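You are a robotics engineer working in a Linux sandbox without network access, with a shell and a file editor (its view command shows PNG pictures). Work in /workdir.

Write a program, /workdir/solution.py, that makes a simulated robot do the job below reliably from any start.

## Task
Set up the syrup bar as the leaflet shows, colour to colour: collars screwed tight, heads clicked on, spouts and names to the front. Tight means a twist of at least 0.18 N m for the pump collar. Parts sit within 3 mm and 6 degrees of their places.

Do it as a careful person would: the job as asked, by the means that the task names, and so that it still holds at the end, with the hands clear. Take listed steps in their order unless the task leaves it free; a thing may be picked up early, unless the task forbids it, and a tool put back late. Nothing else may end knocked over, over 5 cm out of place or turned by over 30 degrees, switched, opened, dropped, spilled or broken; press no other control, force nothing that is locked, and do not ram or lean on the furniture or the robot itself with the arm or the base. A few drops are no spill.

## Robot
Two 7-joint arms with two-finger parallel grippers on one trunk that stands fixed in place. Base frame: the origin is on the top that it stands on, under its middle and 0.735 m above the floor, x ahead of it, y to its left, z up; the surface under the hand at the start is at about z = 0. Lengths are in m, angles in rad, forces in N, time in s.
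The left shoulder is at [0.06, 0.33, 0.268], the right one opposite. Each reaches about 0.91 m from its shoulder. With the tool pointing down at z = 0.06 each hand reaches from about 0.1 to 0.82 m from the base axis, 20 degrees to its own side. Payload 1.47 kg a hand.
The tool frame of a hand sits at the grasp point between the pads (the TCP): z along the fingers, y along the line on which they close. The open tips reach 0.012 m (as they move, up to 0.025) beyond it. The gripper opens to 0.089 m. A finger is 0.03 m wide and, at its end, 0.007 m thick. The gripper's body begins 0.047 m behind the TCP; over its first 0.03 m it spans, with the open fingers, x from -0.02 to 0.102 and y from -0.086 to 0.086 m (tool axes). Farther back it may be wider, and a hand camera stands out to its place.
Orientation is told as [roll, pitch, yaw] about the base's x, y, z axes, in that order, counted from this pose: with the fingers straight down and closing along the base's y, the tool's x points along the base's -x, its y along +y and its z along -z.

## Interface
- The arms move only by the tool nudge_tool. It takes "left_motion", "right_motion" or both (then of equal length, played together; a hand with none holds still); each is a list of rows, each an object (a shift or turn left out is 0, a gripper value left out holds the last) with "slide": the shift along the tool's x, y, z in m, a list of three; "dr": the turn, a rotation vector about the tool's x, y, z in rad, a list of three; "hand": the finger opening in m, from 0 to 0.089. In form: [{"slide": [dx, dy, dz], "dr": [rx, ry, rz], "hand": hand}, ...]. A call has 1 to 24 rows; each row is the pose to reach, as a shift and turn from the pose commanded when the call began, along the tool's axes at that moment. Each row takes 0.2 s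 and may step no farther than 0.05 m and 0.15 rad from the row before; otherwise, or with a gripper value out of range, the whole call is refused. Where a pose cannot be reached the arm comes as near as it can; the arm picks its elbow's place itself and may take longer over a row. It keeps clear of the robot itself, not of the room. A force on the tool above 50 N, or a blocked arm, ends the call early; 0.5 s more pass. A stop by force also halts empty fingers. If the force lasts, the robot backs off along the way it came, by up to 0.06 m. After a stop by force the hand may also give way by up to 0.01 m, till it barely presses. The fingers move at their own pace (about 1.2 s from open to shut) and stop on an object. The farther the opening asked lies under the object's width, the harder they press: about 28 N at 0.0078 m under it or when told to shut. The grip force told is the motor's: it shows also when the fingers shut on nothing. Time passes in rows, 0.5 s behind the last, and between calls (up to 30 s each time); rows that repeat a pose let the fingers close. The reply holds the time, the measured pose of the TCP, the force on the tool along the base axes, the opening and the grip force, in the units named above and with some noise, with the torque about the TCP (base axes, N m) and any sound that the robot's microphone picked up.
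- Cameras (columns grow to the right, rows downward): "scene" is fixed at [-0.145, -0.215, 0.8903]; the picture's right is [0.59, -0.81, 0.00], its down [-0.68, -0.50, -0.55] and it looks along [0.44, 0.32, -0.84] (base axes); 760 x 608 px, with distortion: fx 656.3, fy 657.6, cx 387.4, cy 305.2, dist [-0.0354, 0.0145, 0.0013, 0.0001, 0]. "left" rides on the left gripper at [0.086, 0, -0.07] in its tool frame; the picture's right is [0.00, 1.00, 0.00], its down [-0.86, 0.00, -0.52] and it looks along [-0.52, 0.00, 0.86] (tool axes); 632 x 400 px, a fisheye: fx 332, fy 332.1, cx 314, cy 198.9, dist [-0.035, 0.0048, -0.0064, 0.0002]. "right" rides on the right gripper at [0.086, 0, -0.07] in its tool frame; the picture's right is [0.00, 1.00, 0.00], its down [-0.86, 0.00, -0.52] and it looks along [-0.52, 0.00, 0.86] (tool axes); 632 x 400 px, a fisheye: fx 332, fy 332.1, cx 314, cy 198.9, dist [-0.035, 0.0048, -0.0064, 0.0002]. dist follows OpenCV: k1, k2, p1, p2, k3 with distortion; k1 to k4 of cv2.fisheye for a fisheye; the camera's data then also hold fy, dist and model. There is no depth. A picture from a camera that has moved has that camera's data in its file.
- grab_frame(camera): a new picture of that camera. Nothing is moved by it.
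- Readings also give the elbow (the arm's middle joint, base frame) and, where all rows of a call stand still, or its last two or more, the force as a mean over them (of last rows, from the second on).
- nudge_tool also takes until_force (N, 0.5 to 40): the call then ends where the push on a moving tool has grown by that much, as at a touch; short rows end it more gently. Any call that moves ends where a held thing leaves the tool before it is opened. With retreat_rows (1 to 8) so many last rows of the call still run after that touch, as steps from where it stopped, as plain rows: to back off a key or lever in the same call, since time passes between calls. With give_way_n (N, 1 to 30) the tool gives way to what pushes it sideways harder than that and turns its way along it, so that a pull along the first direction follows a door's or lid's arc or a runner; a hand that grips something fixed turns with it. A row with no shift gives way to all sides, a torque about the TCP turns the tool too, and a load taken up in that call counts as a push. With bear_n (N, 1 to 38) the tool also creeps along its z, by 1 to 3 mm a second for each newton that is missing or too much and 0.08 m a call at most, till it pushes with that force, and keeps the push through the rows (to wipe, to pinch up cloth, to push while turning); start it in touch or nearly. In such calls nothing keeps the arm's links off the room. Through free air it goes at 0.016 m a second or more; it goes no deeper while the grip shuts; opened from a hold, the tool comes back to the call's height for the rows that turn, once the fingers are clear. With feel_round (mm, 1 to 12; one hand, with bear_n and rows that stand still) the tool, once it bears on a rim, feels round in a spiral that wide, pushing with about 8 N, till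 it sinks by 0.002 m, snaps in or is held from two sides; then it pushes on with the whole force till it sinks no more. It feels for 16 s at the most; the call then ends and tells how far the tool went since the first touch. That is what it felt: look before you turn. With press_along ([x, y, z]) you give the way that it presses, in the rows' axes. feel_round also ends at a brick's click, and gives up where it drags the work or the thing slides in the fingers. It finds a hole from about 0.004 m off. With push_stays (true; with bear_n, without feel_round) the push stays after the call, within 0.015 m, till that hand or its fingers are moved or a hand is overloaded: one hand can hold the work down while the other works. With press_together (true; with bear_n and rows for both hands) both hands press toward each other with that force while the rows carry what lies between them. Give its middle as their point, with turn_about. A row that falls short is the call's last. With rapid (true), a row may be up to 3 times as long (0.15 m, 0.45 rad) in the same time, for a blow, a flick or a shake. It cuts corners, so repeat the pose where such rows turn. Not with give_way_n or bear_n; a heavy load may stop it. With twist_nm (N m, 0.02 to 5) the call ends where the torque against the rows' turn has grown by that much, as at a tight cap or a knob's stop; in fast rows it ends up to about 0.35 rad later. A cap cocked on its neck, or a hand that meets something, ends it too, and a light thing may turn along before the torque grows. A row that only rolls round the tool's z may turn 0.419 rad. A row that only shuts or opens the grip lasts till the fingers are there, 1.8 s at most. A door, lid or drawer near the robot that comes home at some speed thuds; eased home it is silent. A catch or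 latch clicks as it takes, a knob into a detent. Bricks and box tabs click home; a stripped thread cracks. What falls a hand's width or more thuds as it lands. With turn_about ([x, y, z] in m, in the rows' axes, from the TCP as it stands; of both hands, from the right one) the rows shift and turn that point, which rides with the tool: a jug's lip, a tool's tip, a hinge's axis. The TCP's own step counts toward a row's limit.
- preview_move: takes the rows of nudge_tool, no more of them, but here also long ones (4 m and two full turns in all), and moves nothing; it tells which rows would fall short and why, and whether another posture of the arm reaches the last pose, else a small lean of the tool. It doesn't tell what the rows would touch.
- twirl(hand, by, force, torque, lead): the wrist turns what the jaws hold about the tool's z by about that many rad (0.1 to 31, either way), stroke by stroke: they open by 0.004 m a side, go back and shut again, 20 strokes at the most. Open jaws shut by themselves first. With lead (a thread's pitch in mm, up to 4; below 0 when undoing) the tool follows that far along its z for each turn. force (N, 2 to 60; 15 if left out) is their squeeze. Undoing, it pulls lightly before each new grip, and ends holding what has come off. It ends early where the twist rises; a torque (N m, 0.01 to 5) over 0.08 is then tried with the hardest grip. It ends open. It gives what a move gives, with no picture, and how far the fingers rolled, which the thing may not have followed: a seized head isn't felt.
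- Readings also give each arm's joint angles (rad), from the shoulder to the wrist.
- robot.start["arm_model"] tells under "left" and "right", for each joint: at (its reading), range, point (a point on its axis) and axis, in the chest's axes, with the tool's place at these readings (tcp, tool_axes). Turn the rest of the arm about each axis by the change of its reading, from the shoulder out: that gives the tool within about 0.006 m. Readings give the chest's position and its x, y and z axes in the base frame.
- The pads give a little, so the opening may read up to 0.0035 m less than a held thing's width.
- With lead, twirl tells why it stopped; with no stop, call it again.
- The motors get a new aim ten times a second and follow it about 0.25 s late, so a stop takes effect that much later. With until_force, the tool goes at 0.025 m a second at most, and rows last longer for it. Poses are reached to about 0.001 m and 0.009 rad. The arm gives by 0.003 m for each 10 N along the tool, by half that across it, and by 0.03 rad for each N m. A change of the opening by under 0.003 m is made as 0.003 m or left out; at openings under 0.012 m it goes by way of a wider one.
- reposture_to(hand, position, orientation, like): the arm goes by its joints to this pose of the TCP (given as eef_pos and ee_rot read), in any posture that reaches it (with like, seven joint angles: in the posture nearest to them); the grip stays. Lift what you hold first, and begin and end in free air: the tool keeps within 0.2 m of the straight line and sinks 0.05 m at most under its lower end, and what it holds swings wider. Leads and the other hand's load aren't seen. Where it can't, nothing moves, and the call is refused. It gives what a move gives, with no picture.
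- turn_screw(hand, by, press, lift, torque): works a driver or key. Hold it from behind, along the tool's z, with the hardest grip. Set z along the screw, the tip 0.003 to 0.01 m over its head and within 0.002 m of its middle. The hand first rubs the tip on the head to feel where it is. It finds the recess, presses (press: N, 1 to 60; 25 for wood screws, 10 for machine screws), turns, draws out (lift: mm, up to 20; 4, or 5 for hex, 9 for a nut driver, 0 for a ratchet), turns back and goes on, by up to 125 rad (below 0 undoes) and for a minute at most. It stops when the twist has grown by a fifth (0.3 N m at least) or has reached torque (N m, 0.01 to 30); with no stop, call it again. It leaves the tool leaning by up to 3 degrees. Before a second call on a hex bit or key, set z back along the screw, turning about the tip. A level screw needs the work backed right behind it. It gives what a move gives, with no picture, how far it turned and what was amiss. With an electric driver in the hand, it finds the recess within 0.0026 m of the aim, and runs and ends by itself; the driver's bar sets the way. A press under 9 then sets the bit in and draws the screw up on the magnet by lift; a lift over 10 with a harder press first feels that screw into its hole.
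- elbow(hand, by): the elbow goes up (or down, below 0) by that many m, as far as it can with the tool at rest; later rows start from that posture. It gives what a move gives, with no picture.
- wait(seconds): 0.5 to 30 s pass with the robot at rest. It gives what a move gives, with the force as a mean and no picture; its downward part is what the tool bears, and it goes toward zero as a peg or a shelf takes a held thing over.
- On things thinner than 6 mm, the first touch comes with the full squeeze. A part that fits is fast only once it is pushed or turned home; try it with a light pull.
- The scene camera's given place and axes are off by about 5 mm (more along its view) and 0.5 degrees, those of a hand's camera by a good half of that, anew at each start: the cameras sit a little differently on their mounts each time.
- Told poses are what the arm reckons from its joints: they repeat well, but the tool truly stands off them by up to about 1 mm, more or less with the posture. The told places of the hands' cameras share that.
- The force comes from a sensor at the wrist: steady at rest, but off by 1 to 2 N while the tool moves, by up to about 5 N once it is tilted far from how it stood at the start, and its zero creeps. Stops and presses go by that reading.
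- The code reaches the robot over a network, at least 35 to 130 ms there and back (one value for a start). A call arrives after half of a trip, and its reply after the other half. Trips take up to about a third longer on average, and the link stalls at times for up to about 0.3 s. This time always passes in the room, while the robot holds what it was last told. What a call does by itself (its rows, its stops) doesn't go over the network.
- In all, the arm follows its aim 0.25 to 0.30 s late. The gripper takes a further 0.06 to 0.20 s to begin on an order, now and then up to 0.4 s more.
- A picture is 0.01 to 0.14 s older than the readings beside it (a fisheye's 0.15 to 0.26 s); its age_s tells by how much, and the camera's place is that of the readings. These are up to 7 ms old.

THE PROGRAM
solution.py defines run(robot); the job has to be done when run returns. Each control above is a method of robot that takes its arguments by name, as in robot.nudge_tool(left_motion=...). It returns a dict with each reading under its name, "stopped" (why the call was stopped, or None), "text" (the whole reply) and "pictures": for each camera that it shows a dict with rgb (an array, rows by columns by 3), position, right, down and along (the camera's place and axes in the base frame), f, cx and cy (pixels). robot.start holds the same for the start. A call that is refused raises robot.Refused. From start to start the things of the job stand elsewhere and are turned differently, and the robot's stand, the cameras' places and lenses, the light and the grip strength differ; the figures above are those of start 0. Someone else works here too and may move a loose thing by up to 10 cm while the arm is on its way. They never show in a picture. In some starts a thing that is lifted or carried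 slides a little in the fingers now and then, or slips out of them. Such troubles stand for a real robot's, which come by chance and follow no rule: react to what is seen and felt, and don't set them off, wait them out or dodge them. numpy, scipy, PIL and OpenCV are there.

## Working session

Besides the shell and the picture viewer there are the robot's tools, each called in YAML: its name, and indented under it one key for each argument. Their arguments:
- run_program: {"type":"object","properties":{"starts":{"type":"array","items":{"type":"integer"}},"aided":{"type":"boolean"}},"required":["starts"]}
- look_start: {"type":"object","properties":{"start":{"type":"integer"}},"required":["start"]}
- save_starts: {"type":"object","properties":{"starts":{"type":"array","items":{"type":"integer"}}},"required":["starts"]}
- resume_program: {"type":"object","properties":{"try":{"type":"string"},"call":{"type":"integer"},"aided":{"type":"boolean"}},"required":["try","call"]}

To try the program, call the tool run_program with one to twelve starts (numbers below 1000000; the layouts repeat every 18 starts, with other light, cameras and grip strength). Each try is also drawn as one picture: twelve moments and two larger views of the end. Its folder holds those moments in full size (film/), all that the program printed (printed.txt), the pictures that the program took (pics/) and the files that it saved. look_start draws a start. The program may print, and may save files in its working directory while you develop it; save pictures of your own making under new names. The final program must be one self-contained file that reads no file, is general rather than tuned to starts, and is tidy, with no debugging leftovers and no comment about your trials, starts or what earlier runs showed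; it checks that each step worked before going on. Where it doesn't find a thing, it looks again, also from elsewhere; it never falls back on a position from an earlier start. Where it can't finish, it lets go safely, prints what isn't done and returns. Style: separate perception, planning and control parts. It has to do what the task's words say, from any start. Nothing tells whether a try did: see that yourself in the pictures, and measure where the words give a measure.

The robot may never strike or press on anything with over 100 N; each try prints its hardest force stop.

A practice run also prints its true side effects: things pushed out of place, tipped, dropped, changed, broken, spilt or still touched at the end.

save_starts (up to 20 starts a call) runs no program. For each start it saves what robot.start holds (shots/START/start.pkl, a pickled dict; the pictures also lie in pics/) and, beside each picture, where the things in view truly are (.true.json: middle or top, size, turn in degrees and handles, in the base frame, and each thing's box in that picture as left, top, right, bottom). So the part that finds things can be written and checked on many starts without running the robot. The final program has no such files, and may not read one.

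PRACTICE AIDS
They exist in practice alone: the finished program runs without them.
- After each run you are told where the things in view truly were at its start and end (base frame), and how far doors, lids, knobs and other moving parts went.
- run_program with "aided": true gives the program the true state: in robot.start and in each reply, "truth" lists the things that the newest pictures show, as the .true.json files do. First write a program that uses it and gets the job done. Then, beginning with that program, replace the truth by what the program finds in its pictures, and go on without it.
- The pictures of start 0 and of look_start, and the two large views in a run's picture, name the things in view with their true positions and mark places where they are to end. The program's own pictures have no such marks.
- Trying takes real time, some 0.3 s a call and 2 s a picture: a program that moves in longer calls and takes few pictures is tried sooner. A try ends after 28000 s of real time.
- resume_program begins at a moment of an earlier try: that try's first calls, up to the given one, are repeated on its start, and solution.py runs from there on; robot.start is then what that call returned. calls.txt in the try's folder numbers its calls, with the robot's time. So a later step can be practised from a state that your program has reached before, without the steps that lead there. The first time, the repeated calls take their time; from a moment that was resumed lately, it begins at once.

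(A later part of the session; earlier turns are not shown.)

View /workdir/v/m0.png

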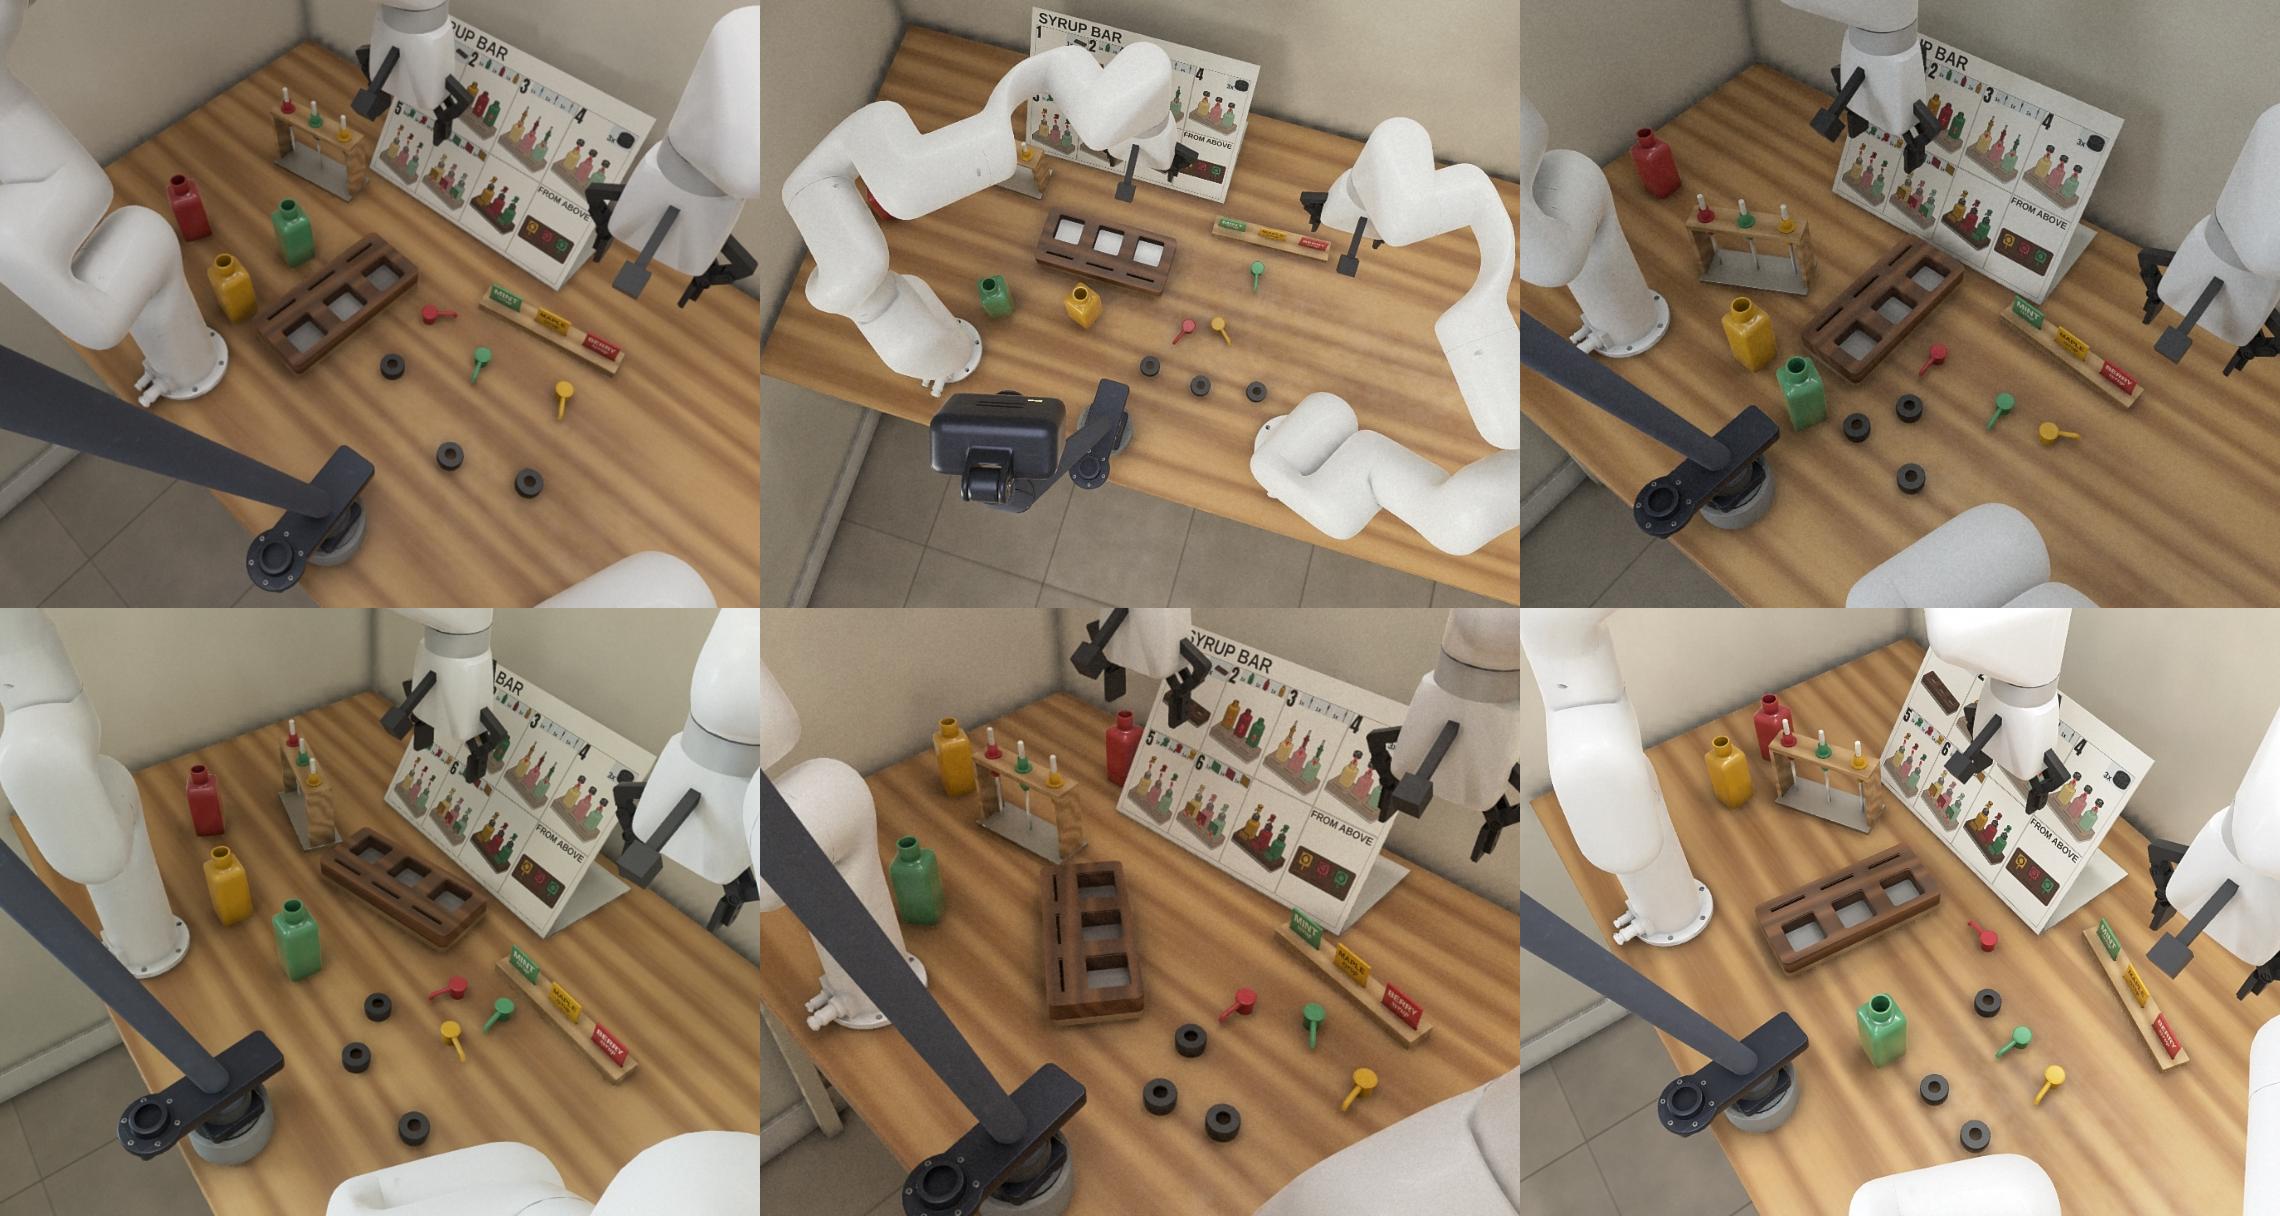

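View /workdir/v/m1.png

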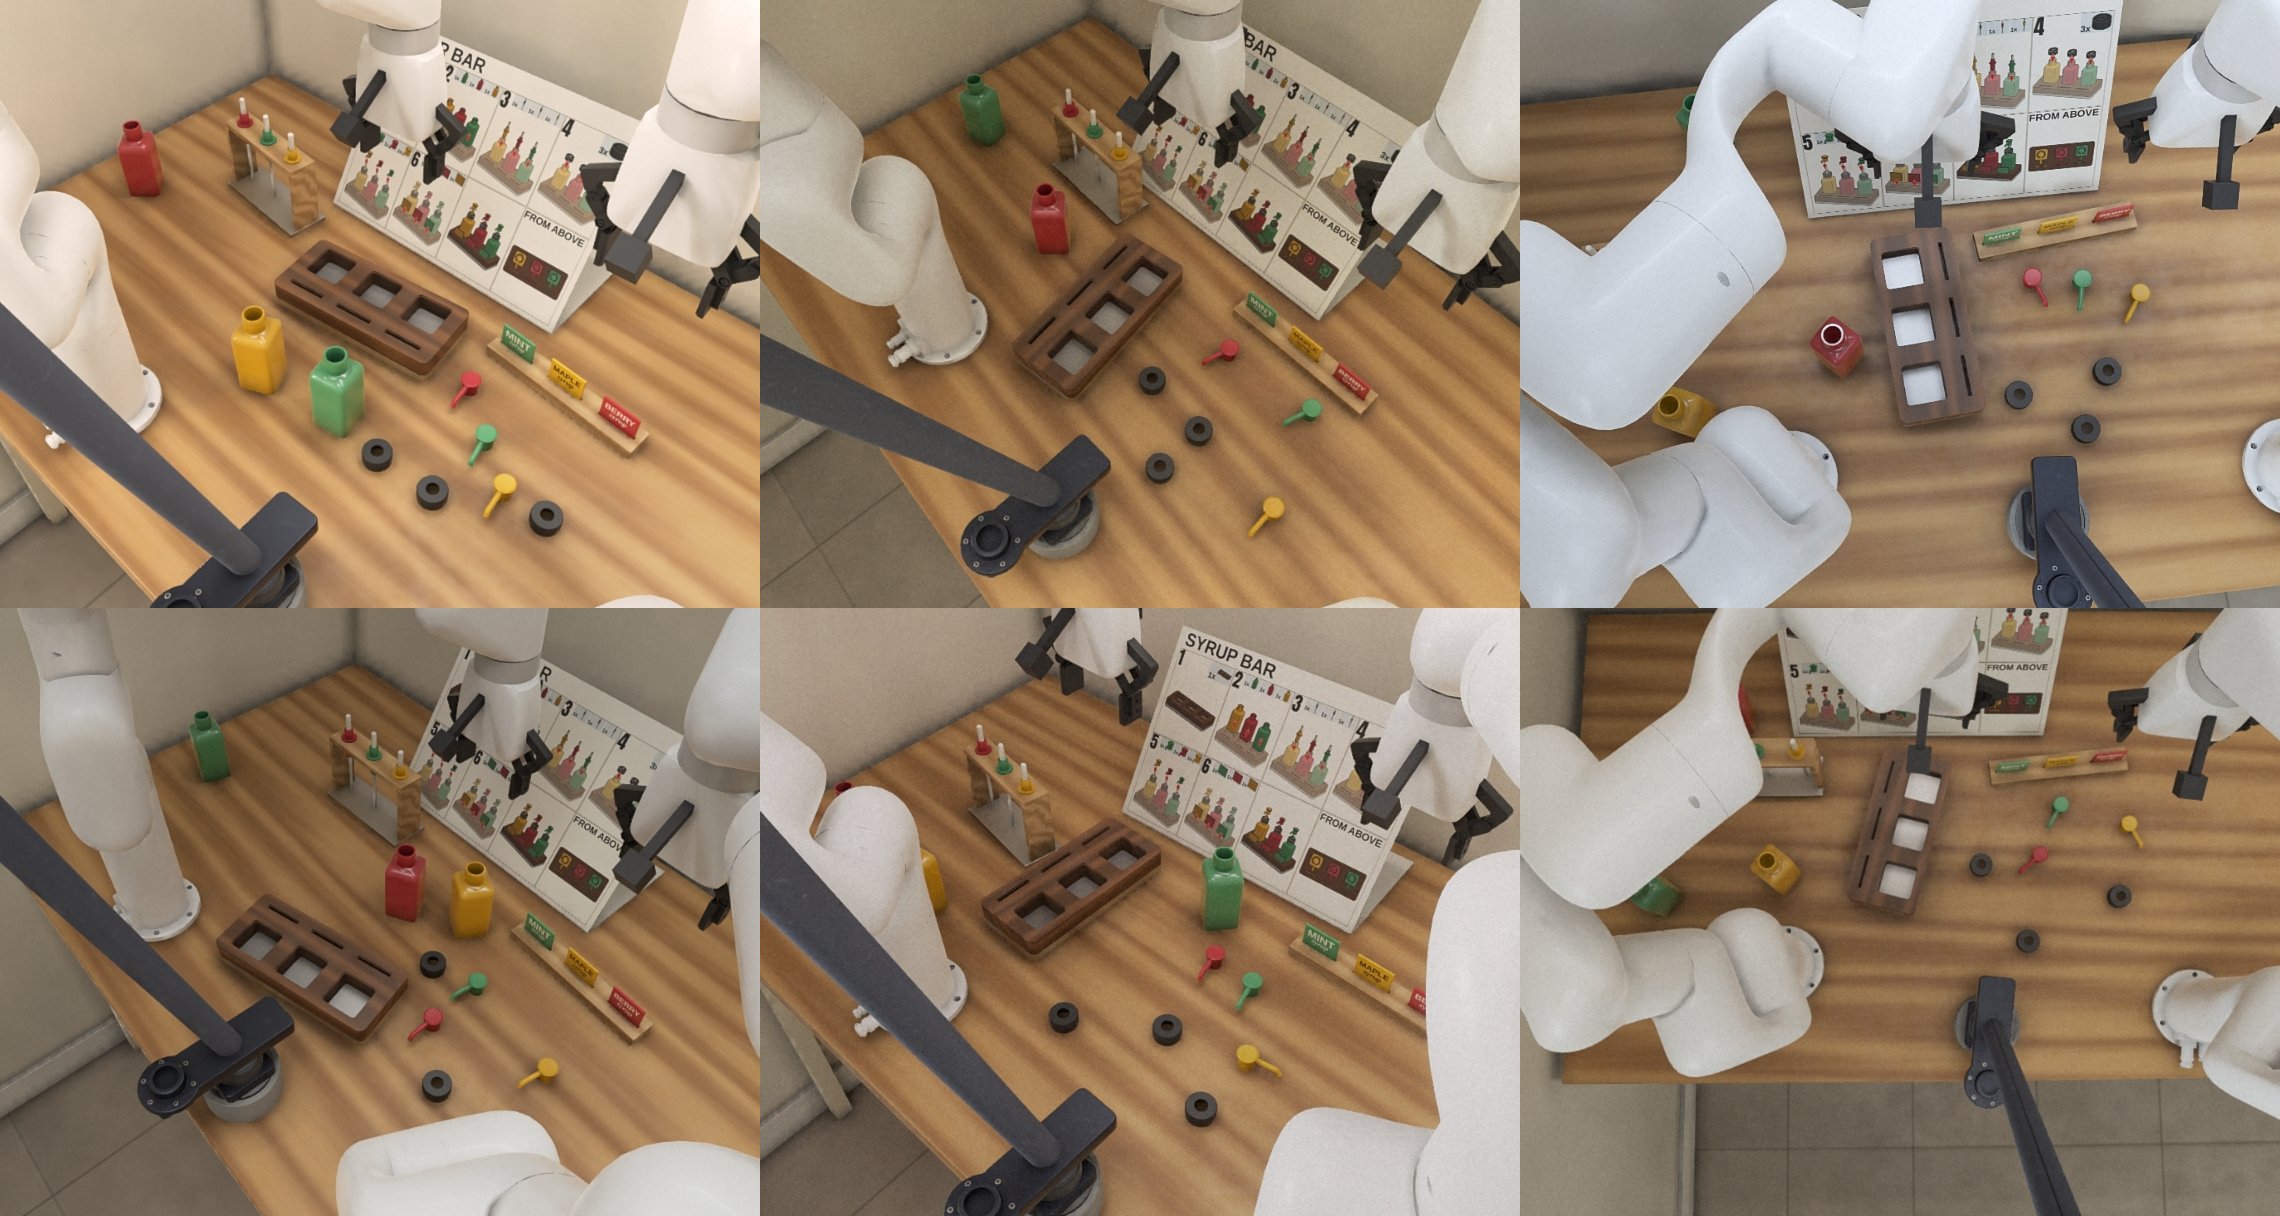

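View /workdir/v/m2.png

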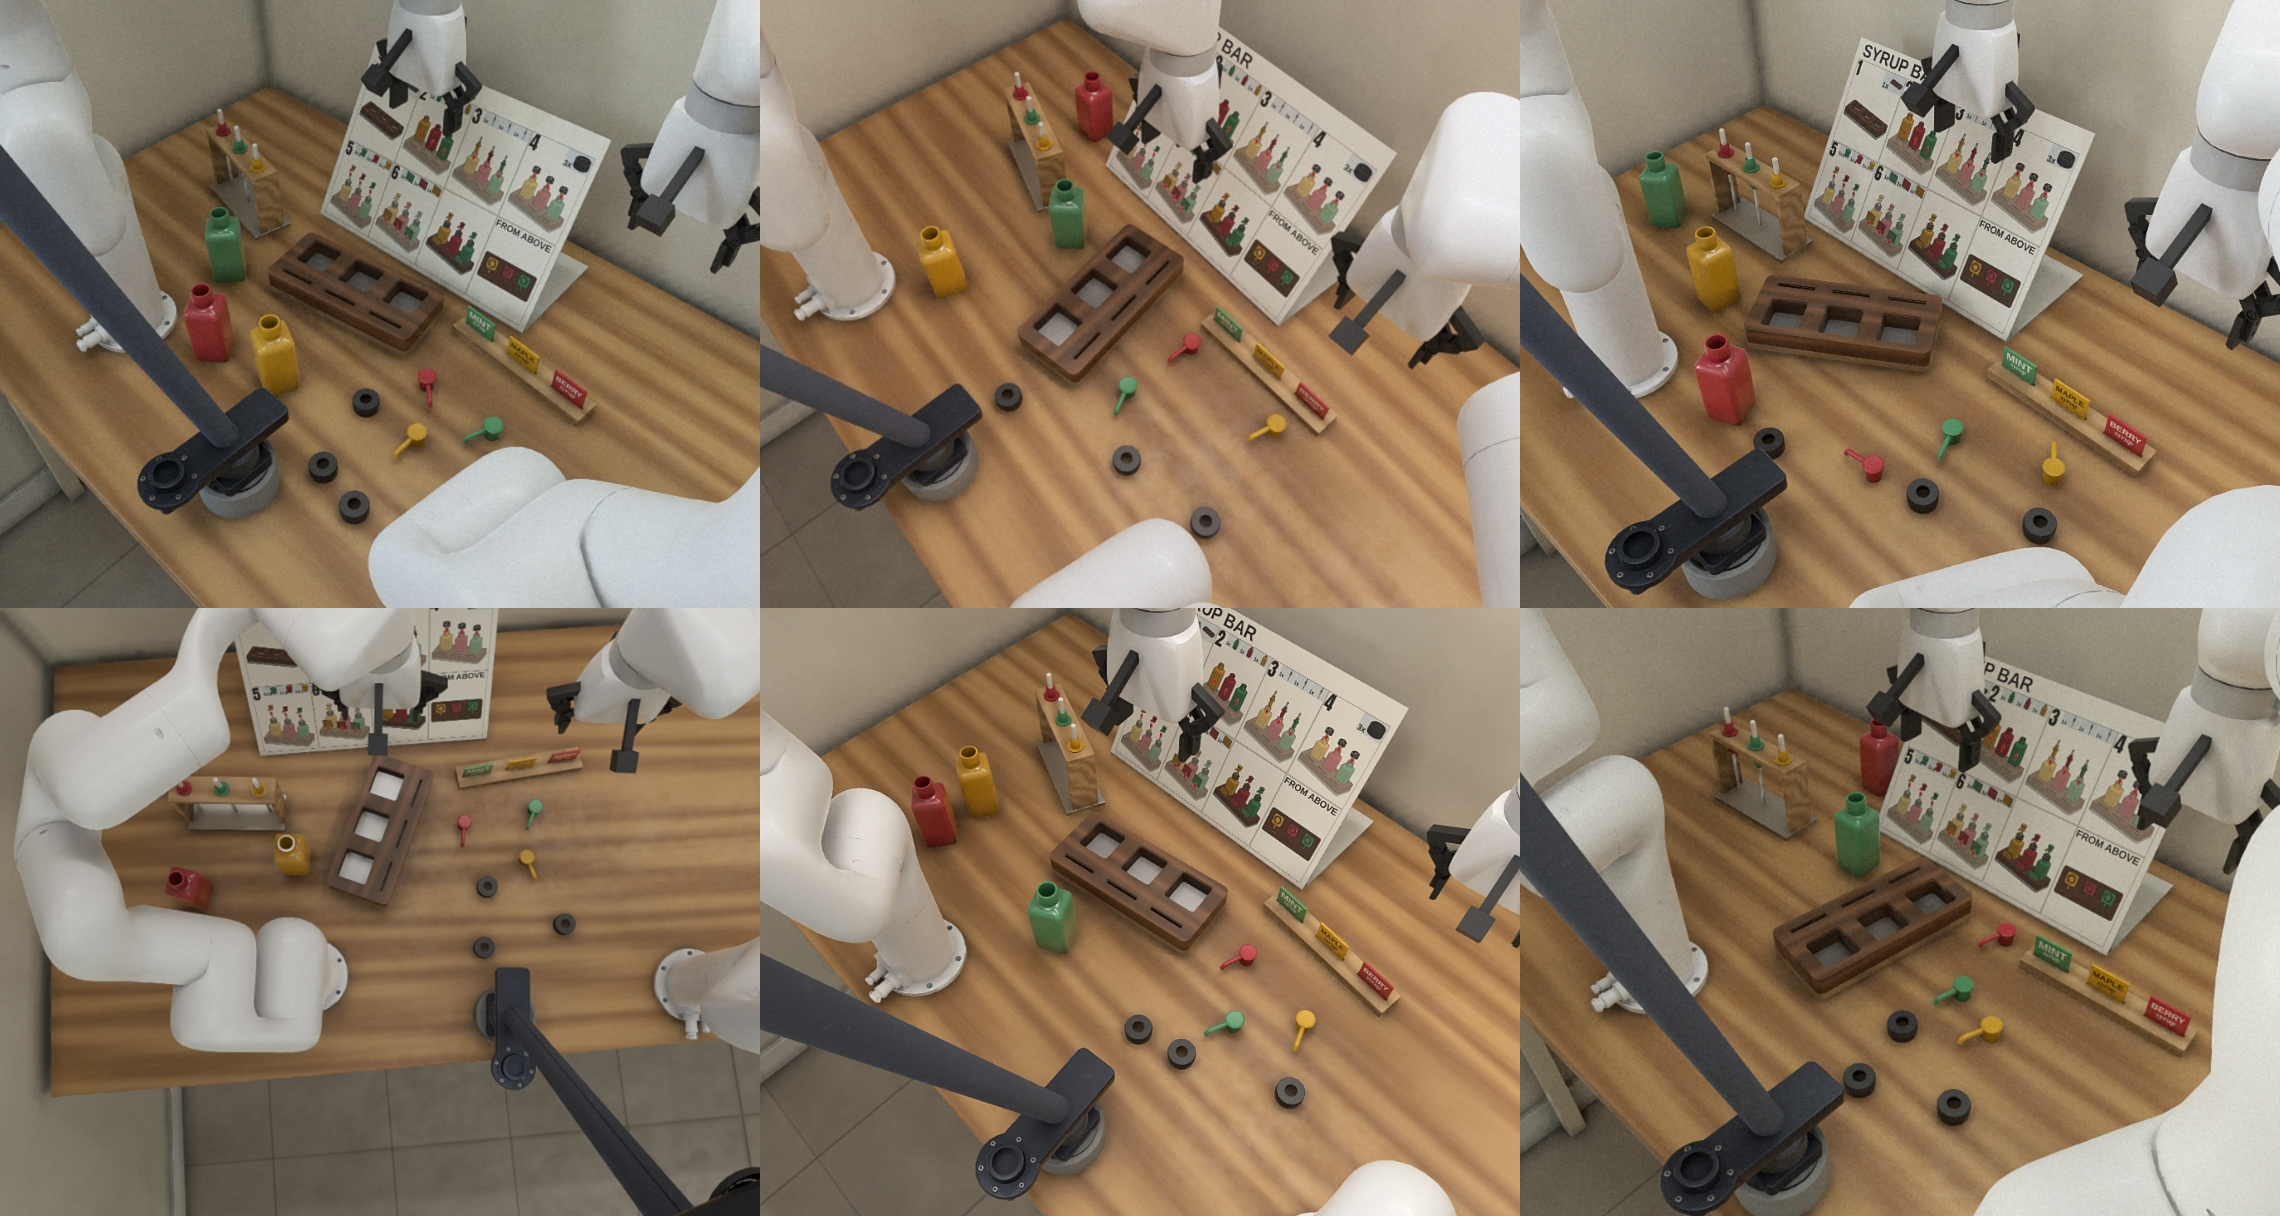

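```bash
cd /workdir; cat > truth.py <<'E'
import json,glob
def truth(s):
    out=[]
    for c in ('scene','left','right'):
        for t in json.load(open(f'shots/{s}/pics/000_{c}.true.json'))['things']:
            if not any(o['name']==t['name'] and o['centre']==t['centre'] for o in out): out.append(t)
    return out
if __name__=='__main__':
    import pickle
    for s in range(18):
        T=truth(s); d=pickle.load(open(f'shots/{s}/start.pkl','rb'))
        print(s,'L',d['left_eef_pos'],'R',d['right_eef_pos'],'sh',d['arm_model']['left']['point'][0],d['chest position'],len(T))
        print('   ','; '.join('%s %.0f,%.0f,%d'%(t['name'].replace('syrup ','').replace('pump head','head').replace('name ','').replace('pump collar','col').replace('yellow ','Y').replace('green ','G').replace('red ','R'),t['centre'][0]*1000,t['centre'][1]*1000,t['yaw']) for t in sorted(T,key=lambda t:t['name'].split()[-1])))
E
python3 truth.py
```

```text
0 L [0.4261, 0.1809, 0.2978] R [0.3503, -0.1753, 0.3314] sh [0.06, 0.33, 0.0] [-0.0001, 0.0001, 0.268] 16
    Ybottle 182,338,73; Rbottle 255,513,59; Gbottle 320,335,160; caddy 276,207,170; Ycard 436,-86,-86; Rcard 441,-166,-86; Gcard 431,-6,-86; col 238,72,-92; col 173,-76,101; col 205,-183,-81; Yhead 338,-161,-68; Rhead 354,66,37; Ghead 314,-33,-76; Ypump 493,362,-88; Rpump 489,486,-88; Gpump 491,424,-88
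1 L [0.3885, 0.0427, 0.3083] R [0.359, -0.2921, 0.3343] sh [0.06, 0.33, 0.0] [-0.0, -0.0, 0.268] 16
    Ybottle 203,105,69; Rbottle 303,540,-64; Gbottle 174,267,-148; caddy 326,101,-90; Ycard 448,-200,-88; Rcard 451,-280,-88; Gcard 445,-120,-88; col 136,-44,57; col 127,-144,-92; col 145,-246,-105; Yhead 238,-156,-43; Rhead 215,-86,-115; Ghead 362,-191,-81; Ypump 436,286,-93; Rpump 442,409,-93; Gpump 439,347,-93
2 L [0.3816, 0.0867, 0.2914] R [0.4049, -0.3435, 0.2641] sh [0.06, 0.33, 0.0] [0.0, 0.0, 0.2679] 16
    Ybottle 155,143,3; Rbottle 273,535,-171; Gbottle 142,18,-22; caddy 338,53,-177; Ycard 465,-197,-91; Rcard 463,-277,-91; Gcard 467,-117,-91; col 169,-54,-76; col 239,-87,-91; col 164,-158,-84; Yhead 345,-265,36; Rhead 315,-61,-85; Ghead 316,-183,-82; Ypump 293,206,-57; Rpump 225,310,-57; Gpump 259,258,-57
3 L [0.4492, 0.1111, 0.2725] R [0.3903, -0.2484, 0.3308] sh [0.06, 0.33, 0.0] [0.0001, 0.0001, 0.2679] 16
    Ybottle 196,308,-9; Rbottle 278,513,-34; Gbottle 211,151,81; caddy 417,164,-82; Ycard 423,-155,-96; Rcard 415,-234,-96; Gcard 432,-75,-96; col 243,16,-16; col 170,-27,99; col 160,-149,-104; Yhead 280,-96,-21; Rhead 331,-29,-108; Ghead 351,-103,-82; Ypump 401,359,-110; Rpump 444,476,-110; Gpump 423,418,-110
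4 L [0.4202, 0.1933, 0.2934] R [0.4331, -0.1631, 0.2764] sh [0.06, 0.33, 0.0] [-0.0, 0.0001, 0.268] 16
    Ybottle 422,602,156; Rbottle 619,404,-95; Gbottle 189,397,-146; caddy 285,177,-132; Ycard 447,-113,-105; Rcard 427,-190,-105; Gcard 467,-35,-105; col 244,-21,81; col 163,-42,33; col 180,-113,-60; Yhead 301,-204,-92; Rhead 315,-35,-98; Ghead 348,-120,-60; Ypump 409,351,-88; Rpump 404,475,-88; Gpump 406,413,-88
5 L [0.4608, 0.0431, 0.2307] R [0.3513, -0.3012, 0.3529] sh [0.06, 0.33, 0.0] [0.0, 0.0, 0.268] 16
    Ybottle 266,473,-173; Rbottle 383,509,25; Gbottle 163,-51,-8; caddy 262,148,169; Ycard 474,-219,-111; Rcard 445,-293,-111; Gcard 503,-144,-111; col 312,-97,-99; col 172,-143,-40; col 170,-221,-125; Yhead 284,-236,-80; Rhead 382,-11,177; Ghead 292,-165,-94; Ypump 401,292,-64; Rpump 348,404,-64; Gpump 375,348,-64
6 L [0.4324, 0.164, 0.2536] R [0.3432, -0.1883, 0.3433] sh [0.06, 0.33, 0.0] [0.0001, -0.0, 0.2679] 16
    Ybottle 214,212,-67; Rbottle 370,649,130; Gbottle 230,94,8; caddy 386,177,-86; Ycard 440,-103,-97; Rcard 430,-182,-97; Gcard 450,-23,-97; col 214,19,-99; col 216,-62,-76; col 271,-181,88; Yhead 256,-125,-86; Rhead 354,-7,-86; Ghead 299,-70,-80; Ypump 469,396,-99; Rpump 489,519,-99; Gpump 479,457,-99
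7 L [0.3673, 0.1382, 0.3073] R [0.3605, -0.1531, 0.3398] sh [0.06, 0.33, 0.0] [0.0, -0.0001, 0.2678] 16
    Ybottle 68,465,132; Rbottle 277,338,-45; Gbottle 348,609,-79; caddy 232,178,-172; Ycard 395,-65,-91; Rcard 395,-145,-91; Gcard 396,15,-91; col 213,52,-113; col 205,-44,-80; col 133,-44,-79; Yhead 178,-181,-89; Rhead 307,13,-107; Ghead 317,-125,-108; Ypump 403,315,-94; Rpump 412,439,-94; Gpump 408,377,-94
8 L [0.3619, 0.1497, 0.3151] R [0.3736, -0.1185, 0.3133] sh [0.06, 0.33, 0.0] [-0.0001, 0.0, 0.2679] 16
    Ybottle 143,459,160; Rbottle 225,263,141; Gbottle 548,451,142; caddy 259,145,9; Ycard 395,-41,-79; Rcard 410,-120,-79; Gcard 380,37,-79; col 162,24,-63; col 116,-62,-56; col 192,-97,91; Yhead 284,-142,-119; Rhead 310,-10,-65; Ghead 305,-70,-98; Ypump 345,434,-83; Rpump 330,557,-83; Gpump 338,495,-83
9 L [0.4599, 0.0525, 0.231] R [0.3874, -0.2526, 0.3114] sh [0.06, 0.33, 0.0] [-0.0, -0.0001, 0.268] 16
    Ybottle 397,5,-120; Rbottle 348,92,30; Gbottle 296,557,-105; caddy 167,83,105; Ycard 443,-165,-93; Rcard 439,-245,-93; Gcard 447,-85,-93; col 304,-18,-103; col 182,-160,-97; col 193,-261,167; Yhead 285,-232,-102; Rhead 225,-88,-88; Ghead 310,-82,-99; Ypump 451,224,-89; Rpump 448,348,-89; Gpump 449,286,-89
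10 L [0.3667, 0.2829, 0.3232] R [0.4535, -0.0895, 0.2787] sh [0.06, 0.33, 0.0] [-0.0001, -0.0002, 0.268] 16
    Ybottle 162,457,-175; Rbottle 172,629,-72; Gbottle 434,134,50; caddy 328,317,180; Ycard 467,-92,-89; Rcard 469,-172,-89; Gcard 466,-12,-89; col 162,162,-55; col 236,54,-92; col 181,-48,-70; Yhead 272,-61,12; Rhead 348,81,-79; Ghead 346,16,-77; Ypump 349,431,-99; Rpump 368,553,-99; Gpump 359,492,-99
11 L [0.3638, 0.145, 0.3458] R [0.368, -0.1343, 0.3452] sh [0.06, 0.33, 0.0] [0.0001, -0.0001, 0.2679] 16
    Ybottle 205,355,58; Rbottle 462,459,98; Gbottle 149,543,-122; caddy 294,169,172; Ycard 437,-81,-77; Rcard 454,-159,-77; Gcard 419,-3,-77; col 256,31,63; col 140,-56,-124; col 229,-199,-80; Yhead 337,-213,-54; Rhead 270,-51,-133; Ghead 354,-83,-113; Ypump 375,333,-83; Rpump 361,456,-83; Gpump 368,394,-83
12 L [0.4502, 0.1076, 0.285] R [0.4184, -0.2793, 0.3155] sh [0.06, 0.33, 0.0] [-0.0, -0.0001, 0.2681] 16
    Ybottle 138,88,-113; Rbottle 111,198,-52; Gbottle 227,312,49; caddy 322,123,-79; Ycard 389,-143,-93; Rcard 385,-223,-93; Gcard 394,-64,-93; col 192,-32,-109; col 84,-64,-84; col 73,-131,-52; Yhead 184,-118,-90; Rhead 265,-79,-42; Ghead 261,-177,-111; Ypump 341,360,-101; Rpump 364,482,-101; Gpump 352,421,-101
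13 L [0.4609, 0.0416, 0.231] R [0.4201, -0.31, 0.2693] sh [0.06, 0.33, 0.0] [-0.0, -0.0, 0.268] 16
    Ybottle 173,236,159; Rbottle 558,338,87; Gbottle 370,178,133; caddy 320,38,9; Ycard 419,-199,-91; Rcard 417,-279,-91; Gcard 421,-119,-91; col 123,13,-95; col 183,-165,-128; col 201,-293,-131; Yhead 348,-262,-106; Rhead 352,-99,-94; Ghead 239,-96,-65; Ypump 401,267,-110; Rpump 443,384,-110; Gpump 422,325,-110
14 L [0.4816, 0.114, 0.2763] R [0.3909, -0.2478, 0.2952] sh [0.06, 0.33, 0.0] [-0.0002, 0.0001, 0.268] 16
    Ybottle 223,363,-1; Rbottle 119,173,-153; Gbottle 271,586,128; caddy 313,180,126; Ycard 421,-127,-87; Rcard 425,-207,-87; Gcard 418,-47,-87; col 118,90,-101; col 203,-91,-75; col 271,-208,-118; Yhead 348,-164,127; Rhead 181,-12,-170; Ghead 276,-59,-67; Ypump 368,392,-85; Rpump 357,515,-85; Gpump 362,454,-85
15 L [0.4084, 0.2177, 0.3014] R [0.3847, -0.0744, 0.3265] sh [0.06, 0.33, 0.0] [-0.0001, 0.0, 0.2679] 16
    Ybottle 263,367,-1; Rbottle 200,541,-102; Gbottle 412,627,28; caddy 319,216,-18; Ycard 448,-33,-78; Rcard 464,-111,-78; Gcard 432,45,-78; col 224,26,-77; col 116,32,-86; col 160,-110,-59; Yhead 263,-49,-67; Rhead 324,68,-94; Ghead 356,-55,-109; Ypump 353,416,-90; Rpump 352,540,-90; Gpump 352,478,-90
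16 L [0.3633, 0.1461, 0.3189] R [0.4183, -0.2583, 0.2577] sh [0.06, 0.33, 0.0] [0.0001, -0.0002, 0.2681] 16
    Ybottle 318,468,-37; Rbottle 233,477,-43; Gbottle 205,201,-159; caddy 347,163,-88; Ycard 428,-124,-103; Rcard 410,-202,-103; Gcard 445,-46,-103; col 163,14,-69; col 170,-52,-10; col 214,-192,-121; Yhead 293,-159,-75; Rhead 331,-31,-115; Ghead 235,-73,-119; Ypump 429,349,-120; Rpump 491,456,-120; Gpump 460,402,-120
17 L [0.4237, 0.1859, 0.2527] R [0.4408, -0.1413, 0.2827] sh [0.06, 0.33, 0.0] [-0.0001, -0.0001, 0.268] 16
    Ybottle 156,506,29; Rbottle 564,444,-3; Gbottle 397,316,96; caddy 313,190,173; Ycard 435,-99,-85; Rcard 443,-179,-85; Gcard 428,-20,-85; col 222,46,155; col 133,25,173; col 183,-74,-73; Yhead 277,-29,-111; Rhead 414,61,-107; Ghead 300,36,-103; Ypump 386,464,-86; Rpump 377,588,-86; Gpump 382,526,-86
```

```bash
cd /workdir; cat > base.py <<'E'
import numpy as np, cv2, pickle, time
from scipy.spatial.transform import Rotation as Rot
R0=np.diag([-1.,1.,-1.])
def Rof(rpy): return Rot.from_euler('xyz',rpy).as_matrix()@R0
def rpy_of(R): return Rot.from_matrix(R@R0).as_euler('xyz')
class Bot:
    def __init__(s,robot):
        s.r=robot; s.last=robot.start
    def pose(s,h): return np.array(s.last[h+'_eef_pos'],float),Rof(s.last[h+'_ee_rot'])
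    def call(s,name,**k):
        r=getattr(s.r,name)(**k)
        if 'left_eef_pos' in r: s.last=r
        return r
    def show(s,h,tag=''):
        l=s.last
        print(tag,'t',l['time'],'p',l[h+'_eef_pos'],'r',l[h+'_ee_rot'],'F',l[h+'_wrist_force'],'T',l[h+'_ft_torque'],'gap',l[h+'_finger_gap'],l[h+'_grip_force'],'q',l[h+'_joint angles'],'stop',l['stopped'])
    def move(s,h,p=None,R=None,gap=None,step=0.04,rstep=0.14,hold=0,**k):
        p0,Ra=s.pose(h)
        p=p0 if p is None else np.array(p,float)
        R=Ra if R is None else (Rof(R) if np.ndim(R)==1 else R)
        d=Ra.T@(p-p0); w=Rot.from_matrix(Ra.T@R).as_rotvec()
        n=int(max(1,np.ceil(np.linalg.norm(d)/step),np.ceil(np.linalg.norm(w)/rstep)))
        m=min(n,24-hold)
        rows=[dict(slide=(d*i/n).tolist(),dr=(w*i/n).tolist()) for i in range(1,m+1)]
        if gap is not None:
            for r in rows: r['hand']=gap
        rows+= [rows[-1]]*hold
        r=s.call('nudge_tool',**{h+'_motion':rows},**k)
        if m<n and not r['stopped']: return s.move(h,p,R,gap,step,rstep,hold,**k)
        return r
    def grip(s,h,gap):
        return s.call('nudge_tool',**{h+'_motion':[dict(hand=gap)]})
    def pic(s,c):
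        r=s.r.grab_frame(camera=c); return r['pictures'][c]
E
cat > t1.py <<'E'
def run(robot):
    b=Bot(robot)
    r=b.move('right',[0.3,-0.35,0.33],[0,0,0]); print(r['text']); print(r.keys(), r['pictures'].keys())
    b.move('left',[0.42,0.28,0.30],[0,-0.5,0]); b.show('left'); 
    r=robot.grab_frame(camera='left'); print(r['text']); print(r.keys())
    for y in (0.33,0.24,0.15,0.08):
      for x,z in ((0.50,0.25),(0.47,0.16)):
        if y>0.25 and z<0.2: continue
        b.move('left',[x,y,z],[0,-0.55,0]); b.show('left'); b.pic('left')
    b.move('left',[0.35,0.3,0.3],[0,0,0])
    b.pic('scene')
E
cat base.py t1.py > solution.py
```

```text
(no output)
```

run_program:
  starts: [0]

```text
start 0: the program ran to its end; ended at 16 s after 19 calls; force stops 0; side effects: none; picture: runs/002_start0/film.png
truly, at the start (base frame, m): syrup caddy middle [0.276, 0.207, 0.02], turned 170.0 degrees; yellow syrup bottle middle [0.182, 0.338, 0.061], turned 73.0 degrees; yellow syrup pump middle [0.493, 0.362, 0.088], turned -88.0 degrees; yellow name card middle [0.436, -0.086, 0.028], turned -86.0 degrees; red syrup bottle middle [0.255, 0.513, 0.061], turned 59.0 degrees; red syrup pump middle [0.489, 0.486, 0.088], turned -88.0 degrees; red name card middle [0.441, -0.166, 0.028], turned -86.0 degrees; green syrup bottle middle [0.32, 0.335, 0.061], turned 160.0 degrees; green syrup pump middle [0.491, 0.424, 0.088], turned -88.0 degrees; green name card middle [0.431, -0.006, 0.028], turned -86.0 degrees; pump collar middle [0.238, 0.072, 0.009], turned -92.0 degrees; yellow pump head middle [0.338, -0.161, 0.012], turned -68.0 degrees; pump collar middle [0.173, -0.076, 0.009], turned 101.0 degrees; red pump head middle [0.354, 0.066, 0.012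], turned 37.0 degrees; pump collar middle [0.205, -0.183, 0.009], turned -81.0 degrees; green pump head middle [0.314, -0.033, 0.012], turned -76.0 degrees
truly, at the end (base frame, m): syrup caddy middle [0.276, 0.207, 0.02], turned 170.0 degrees; yellow syrup bottle middle [0.182, 0.338, 0.061], turned 73.0 degrees; yellow syrup pump middle [0.493, 0.362, 0.088], turned -88.0 degrees; yellow name card middle [0.436, -0.086, 0.028], turned -86.0 degrees; red syrup bottle middle [0.255, 0.513, 0.061], turned 59.0 degrees; red syrup pump middle [0.489, 0.486, 0.088], turned -88.0 degrees; red name card middle [0.441, -0.166, 0.028], turned -86.0 degrees; green syrup bottle middle [0.32, 0.335, 0.061], turned 160.0 degrees; green syrup pump middle [0.491, 0.424, 0.088], turned -88.0 degrees; green name card middle [0.431, -0.006, 0.028], turned -86.0 degrees; pump collar middle [0.238, 0.072, 0.009], turned -92.0 degrees; yellow pump head middle [0.338, -0.161, 0.012], turned -68.0 degrees; pump collar middle [0.173, -0.076, 0.009], turned 101.0 degrees; red pump head middle [0.354, 0.066, 0.012], turned 37.0 degrees; pump collar middle [0.205, -0.183, 0.009], turned -81.0 degrees; green pump head middle [0.314, -0.033, 0.012], turned -76.0 degrees
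 -0.405, -0.745, 2.122, -0.278, 1.335, -2.505]
left_elbow: [0.0702, 0.4171, 0.5531]
right_eef_pos: [0.3001, -0.3491, 0.3305]
right_ee_rot: [0.0, 0.0, 0.0]
right_wrist_force: [-0.1, 0.1, 0.0]
right_ft_torque: [-0.02, -0.03, 0.0]
right_finger_gap: 0.0888
right_grip_force: 0.0
right_joint angles: [0.846, -1.023, -0.504, 2.379, -0.429, 1.71, -2.639]
right_elbow: [-0.0711, -0.516, 0.46]
right joints allow a turn about the tool's z of: [6.283, -1.571]
chest position: [-0.0001, 0.0001, 0.268]
chest axes: [[1.0, 0.0, 0.0], [0.0, 1.0, 0.0], [0.0, 0.0, 1.0]]
dict_keys(['stopped', 'text', 'time', 'left_eef_pos', 'left_ee_rot', 'left_wrist_force', 'left_ft_torque', 'left_finger_gap', 'left_grip_force', 'left_joint angles', 'left_elbow', 'right_eef_pos', 'right_ee_rot', 'right_wrist_force', 'right_ft_torque', 'right_finger_gap', 'right_grip_force', 'right_joint angles', 'right_elbow', "right joints allow a turn about the tool's z of", 'chest position', 'chest axes', 'pictures']) dict_keys([])
 t 3.8 p [0.42, 0.2799, 0.3001] r [0.002, -0.501, -0.003] F [0.0, -0.5, 0.1] T [0.06, 0.01, 0.07] gap 0.0888 0.0 q [0.915, -0.942, -0.557, 2.613, -0.791, 1.023, -2.382] stop None
taken
dict_keys(['stopped', 'text', 'taken', 'pictures'])
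 t 5.1 p [0.4998, 0.3306, 0.2498] r [0.004, -0.548, -0.003] F [0.0, -0.6, -0.4] T [0.05, -0.02, 0.09] gap 0.0888 0.0 q [0.965, -0.714, -0.911, 2.552, -0.977, 0.689, -2.445] stop None
 t 6.4 p [0.5002, 0.2394, 0.2502] r [-0.004, -0.553, 0.006] F [-0.3, -0.9, -0.1] T [0.09, -0.05, 0.1] gap 0.0888 0.1 q [1.079, -0.564, -0.796, 2.522, -0.937, 0.665, -2.222] stop None
 t 7.8 p [0.469, 0.2407, 0.1604] r [-0.003, -0.552, -0.003] F [0.0, -0.4, 0.2] T [0.06, 0.01, 0.08] gap 0.0888 0.1 q [0.965, -0.407, -0.831, 2.704, -1.194, 0.365, -1.986] stop None
 t 9.3 p [0.5019, 0.149, 0.2494] r [0.003, -0.545, 0.002] F [0.1, -1.0, 0.4] T [0.1, 0.04, 0.11] gap 0.0888 0.0 q [1.211, -0.358, -0.717, 2.41, -0.833, 0.661, -2.084] stop None
 t 10.6 p [0.4692, 0.1506, 0.1598] r [-0.005, -0.552, 0.0] F [0.0, -1.0, 0.0] T [0.11, 0.0, 0.11] gap 0.0888 0.1 q [1.107, -0.234, -0.696, 2.595, -1.077, 0.391, -1.808] stop None
 t 11.9 p [0.5009, 0.0789, 0.2495] r [0.005, -0.545, -0.005] F [0.0, -1.1, -0.1] T [0.12, 0.01, 0.13] gap 0.0888 0.1 q [1.251, -0.185, -0.628, 2.297, -0.716, 0.653, -2.035] stop None
 t 13.1 p [0.4701, 0.0803, 0.1605] r [-0.004, -0.552, 0.009] F [0.1, -1.2, 0.4] T [0.13, 0.04, 0.13] gap 0.0888 0.1 q [1.183, -0.082, -0.593, 2.468, -0.935, 0.424, -1.745] stop None
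```

```bash
cd /workdir; ls runs/002_start0 runs/002_start0/pics runs/002_start0/film; cat runs/002_start0/calls.txt | cut -c1-200 | head -8; python3 -c "
import cv2,numpy as np,glob
fs=sorted(glob.glob('runs/002_start0/pics/*left.png'));print(fs)
ims=[cv2.imread(f)[::-1,::-1] for f in fs][-8:]
cv2.imwrite('v/a.png',np.vstack([np.hstack(ims[i:i+2]) for i in range(0,8,2)]))"
```

```text
runs/002_start0:
calls.txt
film
film.png
pics
printed.txt
solution.py

runs/002_start0/film:
00_0s.png
01_0s.png
02_5s.png
03_5s.png
04_11s.png
05_11s.png
06_16s.png
07_16s.png
08_16s.png
09_16s.png
10_16s.png
11_16s.png

runs/002_start0/pics:
000_left.json
000_left.png
000_right.json
000_right.png
000_scene.json
000_scene.png
003_left.json
003_left.png
006_left.json
006_left.png
008_left.json
008_left.png
010_left.json
010_left.png
012_left.json
012_left.png
015_left.json
015_left.png
017_left.json
017_left.png
019_left.json
019_left.png
022_scene.json
022_scene.png
1 2.4 s nudge_tool
2 3.8 s nudge_tool
3 3.9 s grab_frame
4 5.1 s nudge_tool
5 5.2 s grab_frame
6 6.4 s nudge_tool
7 6.5 s grab_frame
8 7.8 s nudge_tool
['runs/002_start0/pics/000_left.png', 'runs/002_start0/pics/003_left.png', 'runs/002_start0/pics/006_left.png', 'runs/002_start0/pics/008_left.png', 'runs/002_start0/pics/010_left.png', 'runs/002_start0/pics/012_left.png', 'runs/002_start0/pics/015_left.png', 'runs/002_start0/pics/017_left.png', 'runs/002_start0/pics/019_left.png']
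```

View /workdir/v/a.png

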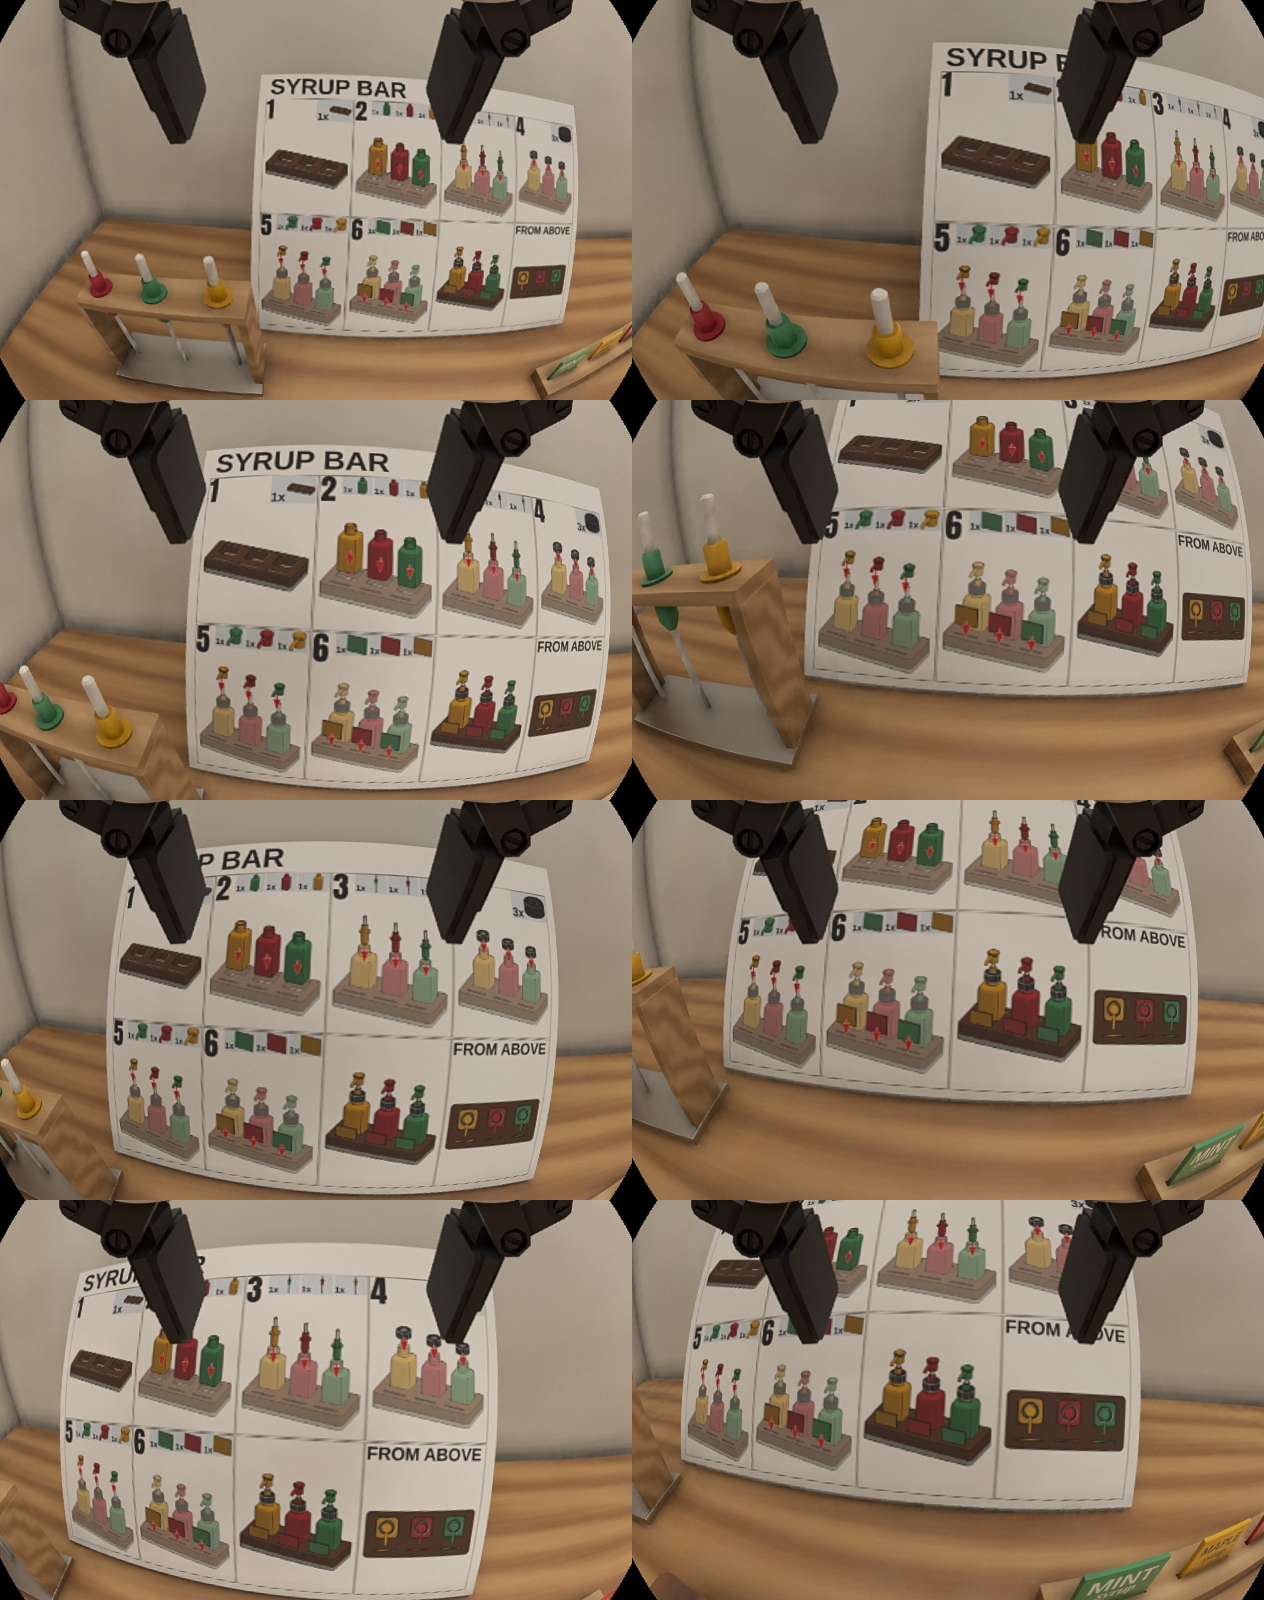

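```bash
cd /workdir; cat > t2.py <<'E'
def run(robot):
    b=Bot(robot)
    for t in robot.start['truth']: print(t)
    def v(h,p,r):
        b.move(h,p,r); b.move(h,p,r); b.call('wait',seconds=0.5); b.show(h); b.pic(h)
    v('right',[0.3,-0.35,0.33],[0,0,0])
    # caddy
    v('left',[0.30,0.164,0.25],[0,0,0])
    v('left',[0.39,0.164,0.16],[0,0,0])
    v('left',[0.36,0.164,0.08],[0,0,0])
    v('left',[0.36,0.09,0.08],[0,0,0])
    v('left',[0.36,0.09,0.2],[0,0,0])
    v('left',[0.39,0.164,0.2],[0,0.5,0])
    # bottle
    v('left',[0.211,0.151,0.22],[0,0,-0.157])
    v('left',[0.211,0.151,0.15],[0,0,-0.157])
    v('left',[0.23,0.151,0.22],[0,0.4,-0.157])
    v('left',[0.35,0.42,0.28],[0,0,-0.35])
    v('left',[0.423,0.418,0.19],[0,0,-0.35])
    v('left',[0.35,0.42,0.28],[0,0,-0.35])
    v('right',[0.3,-0.1,0.22],[0,0,0])
    v('right',[0.351,-0.103,0.06],[0,0,0])
    v('right',[0.351,-0.103,0.06],[0,0,1.2])
    v('right',[0.243,0.016,0.06],[0,0,1.2])
    v('right',[0.41,-0.155,0.09],[0,0,0])
    v('right',[0.39,-0.155,0.07],[0,-0.5,0])
    b.pic('scene')
E
cat base.py t2.py > solution.py
```

```text
(no output)
```

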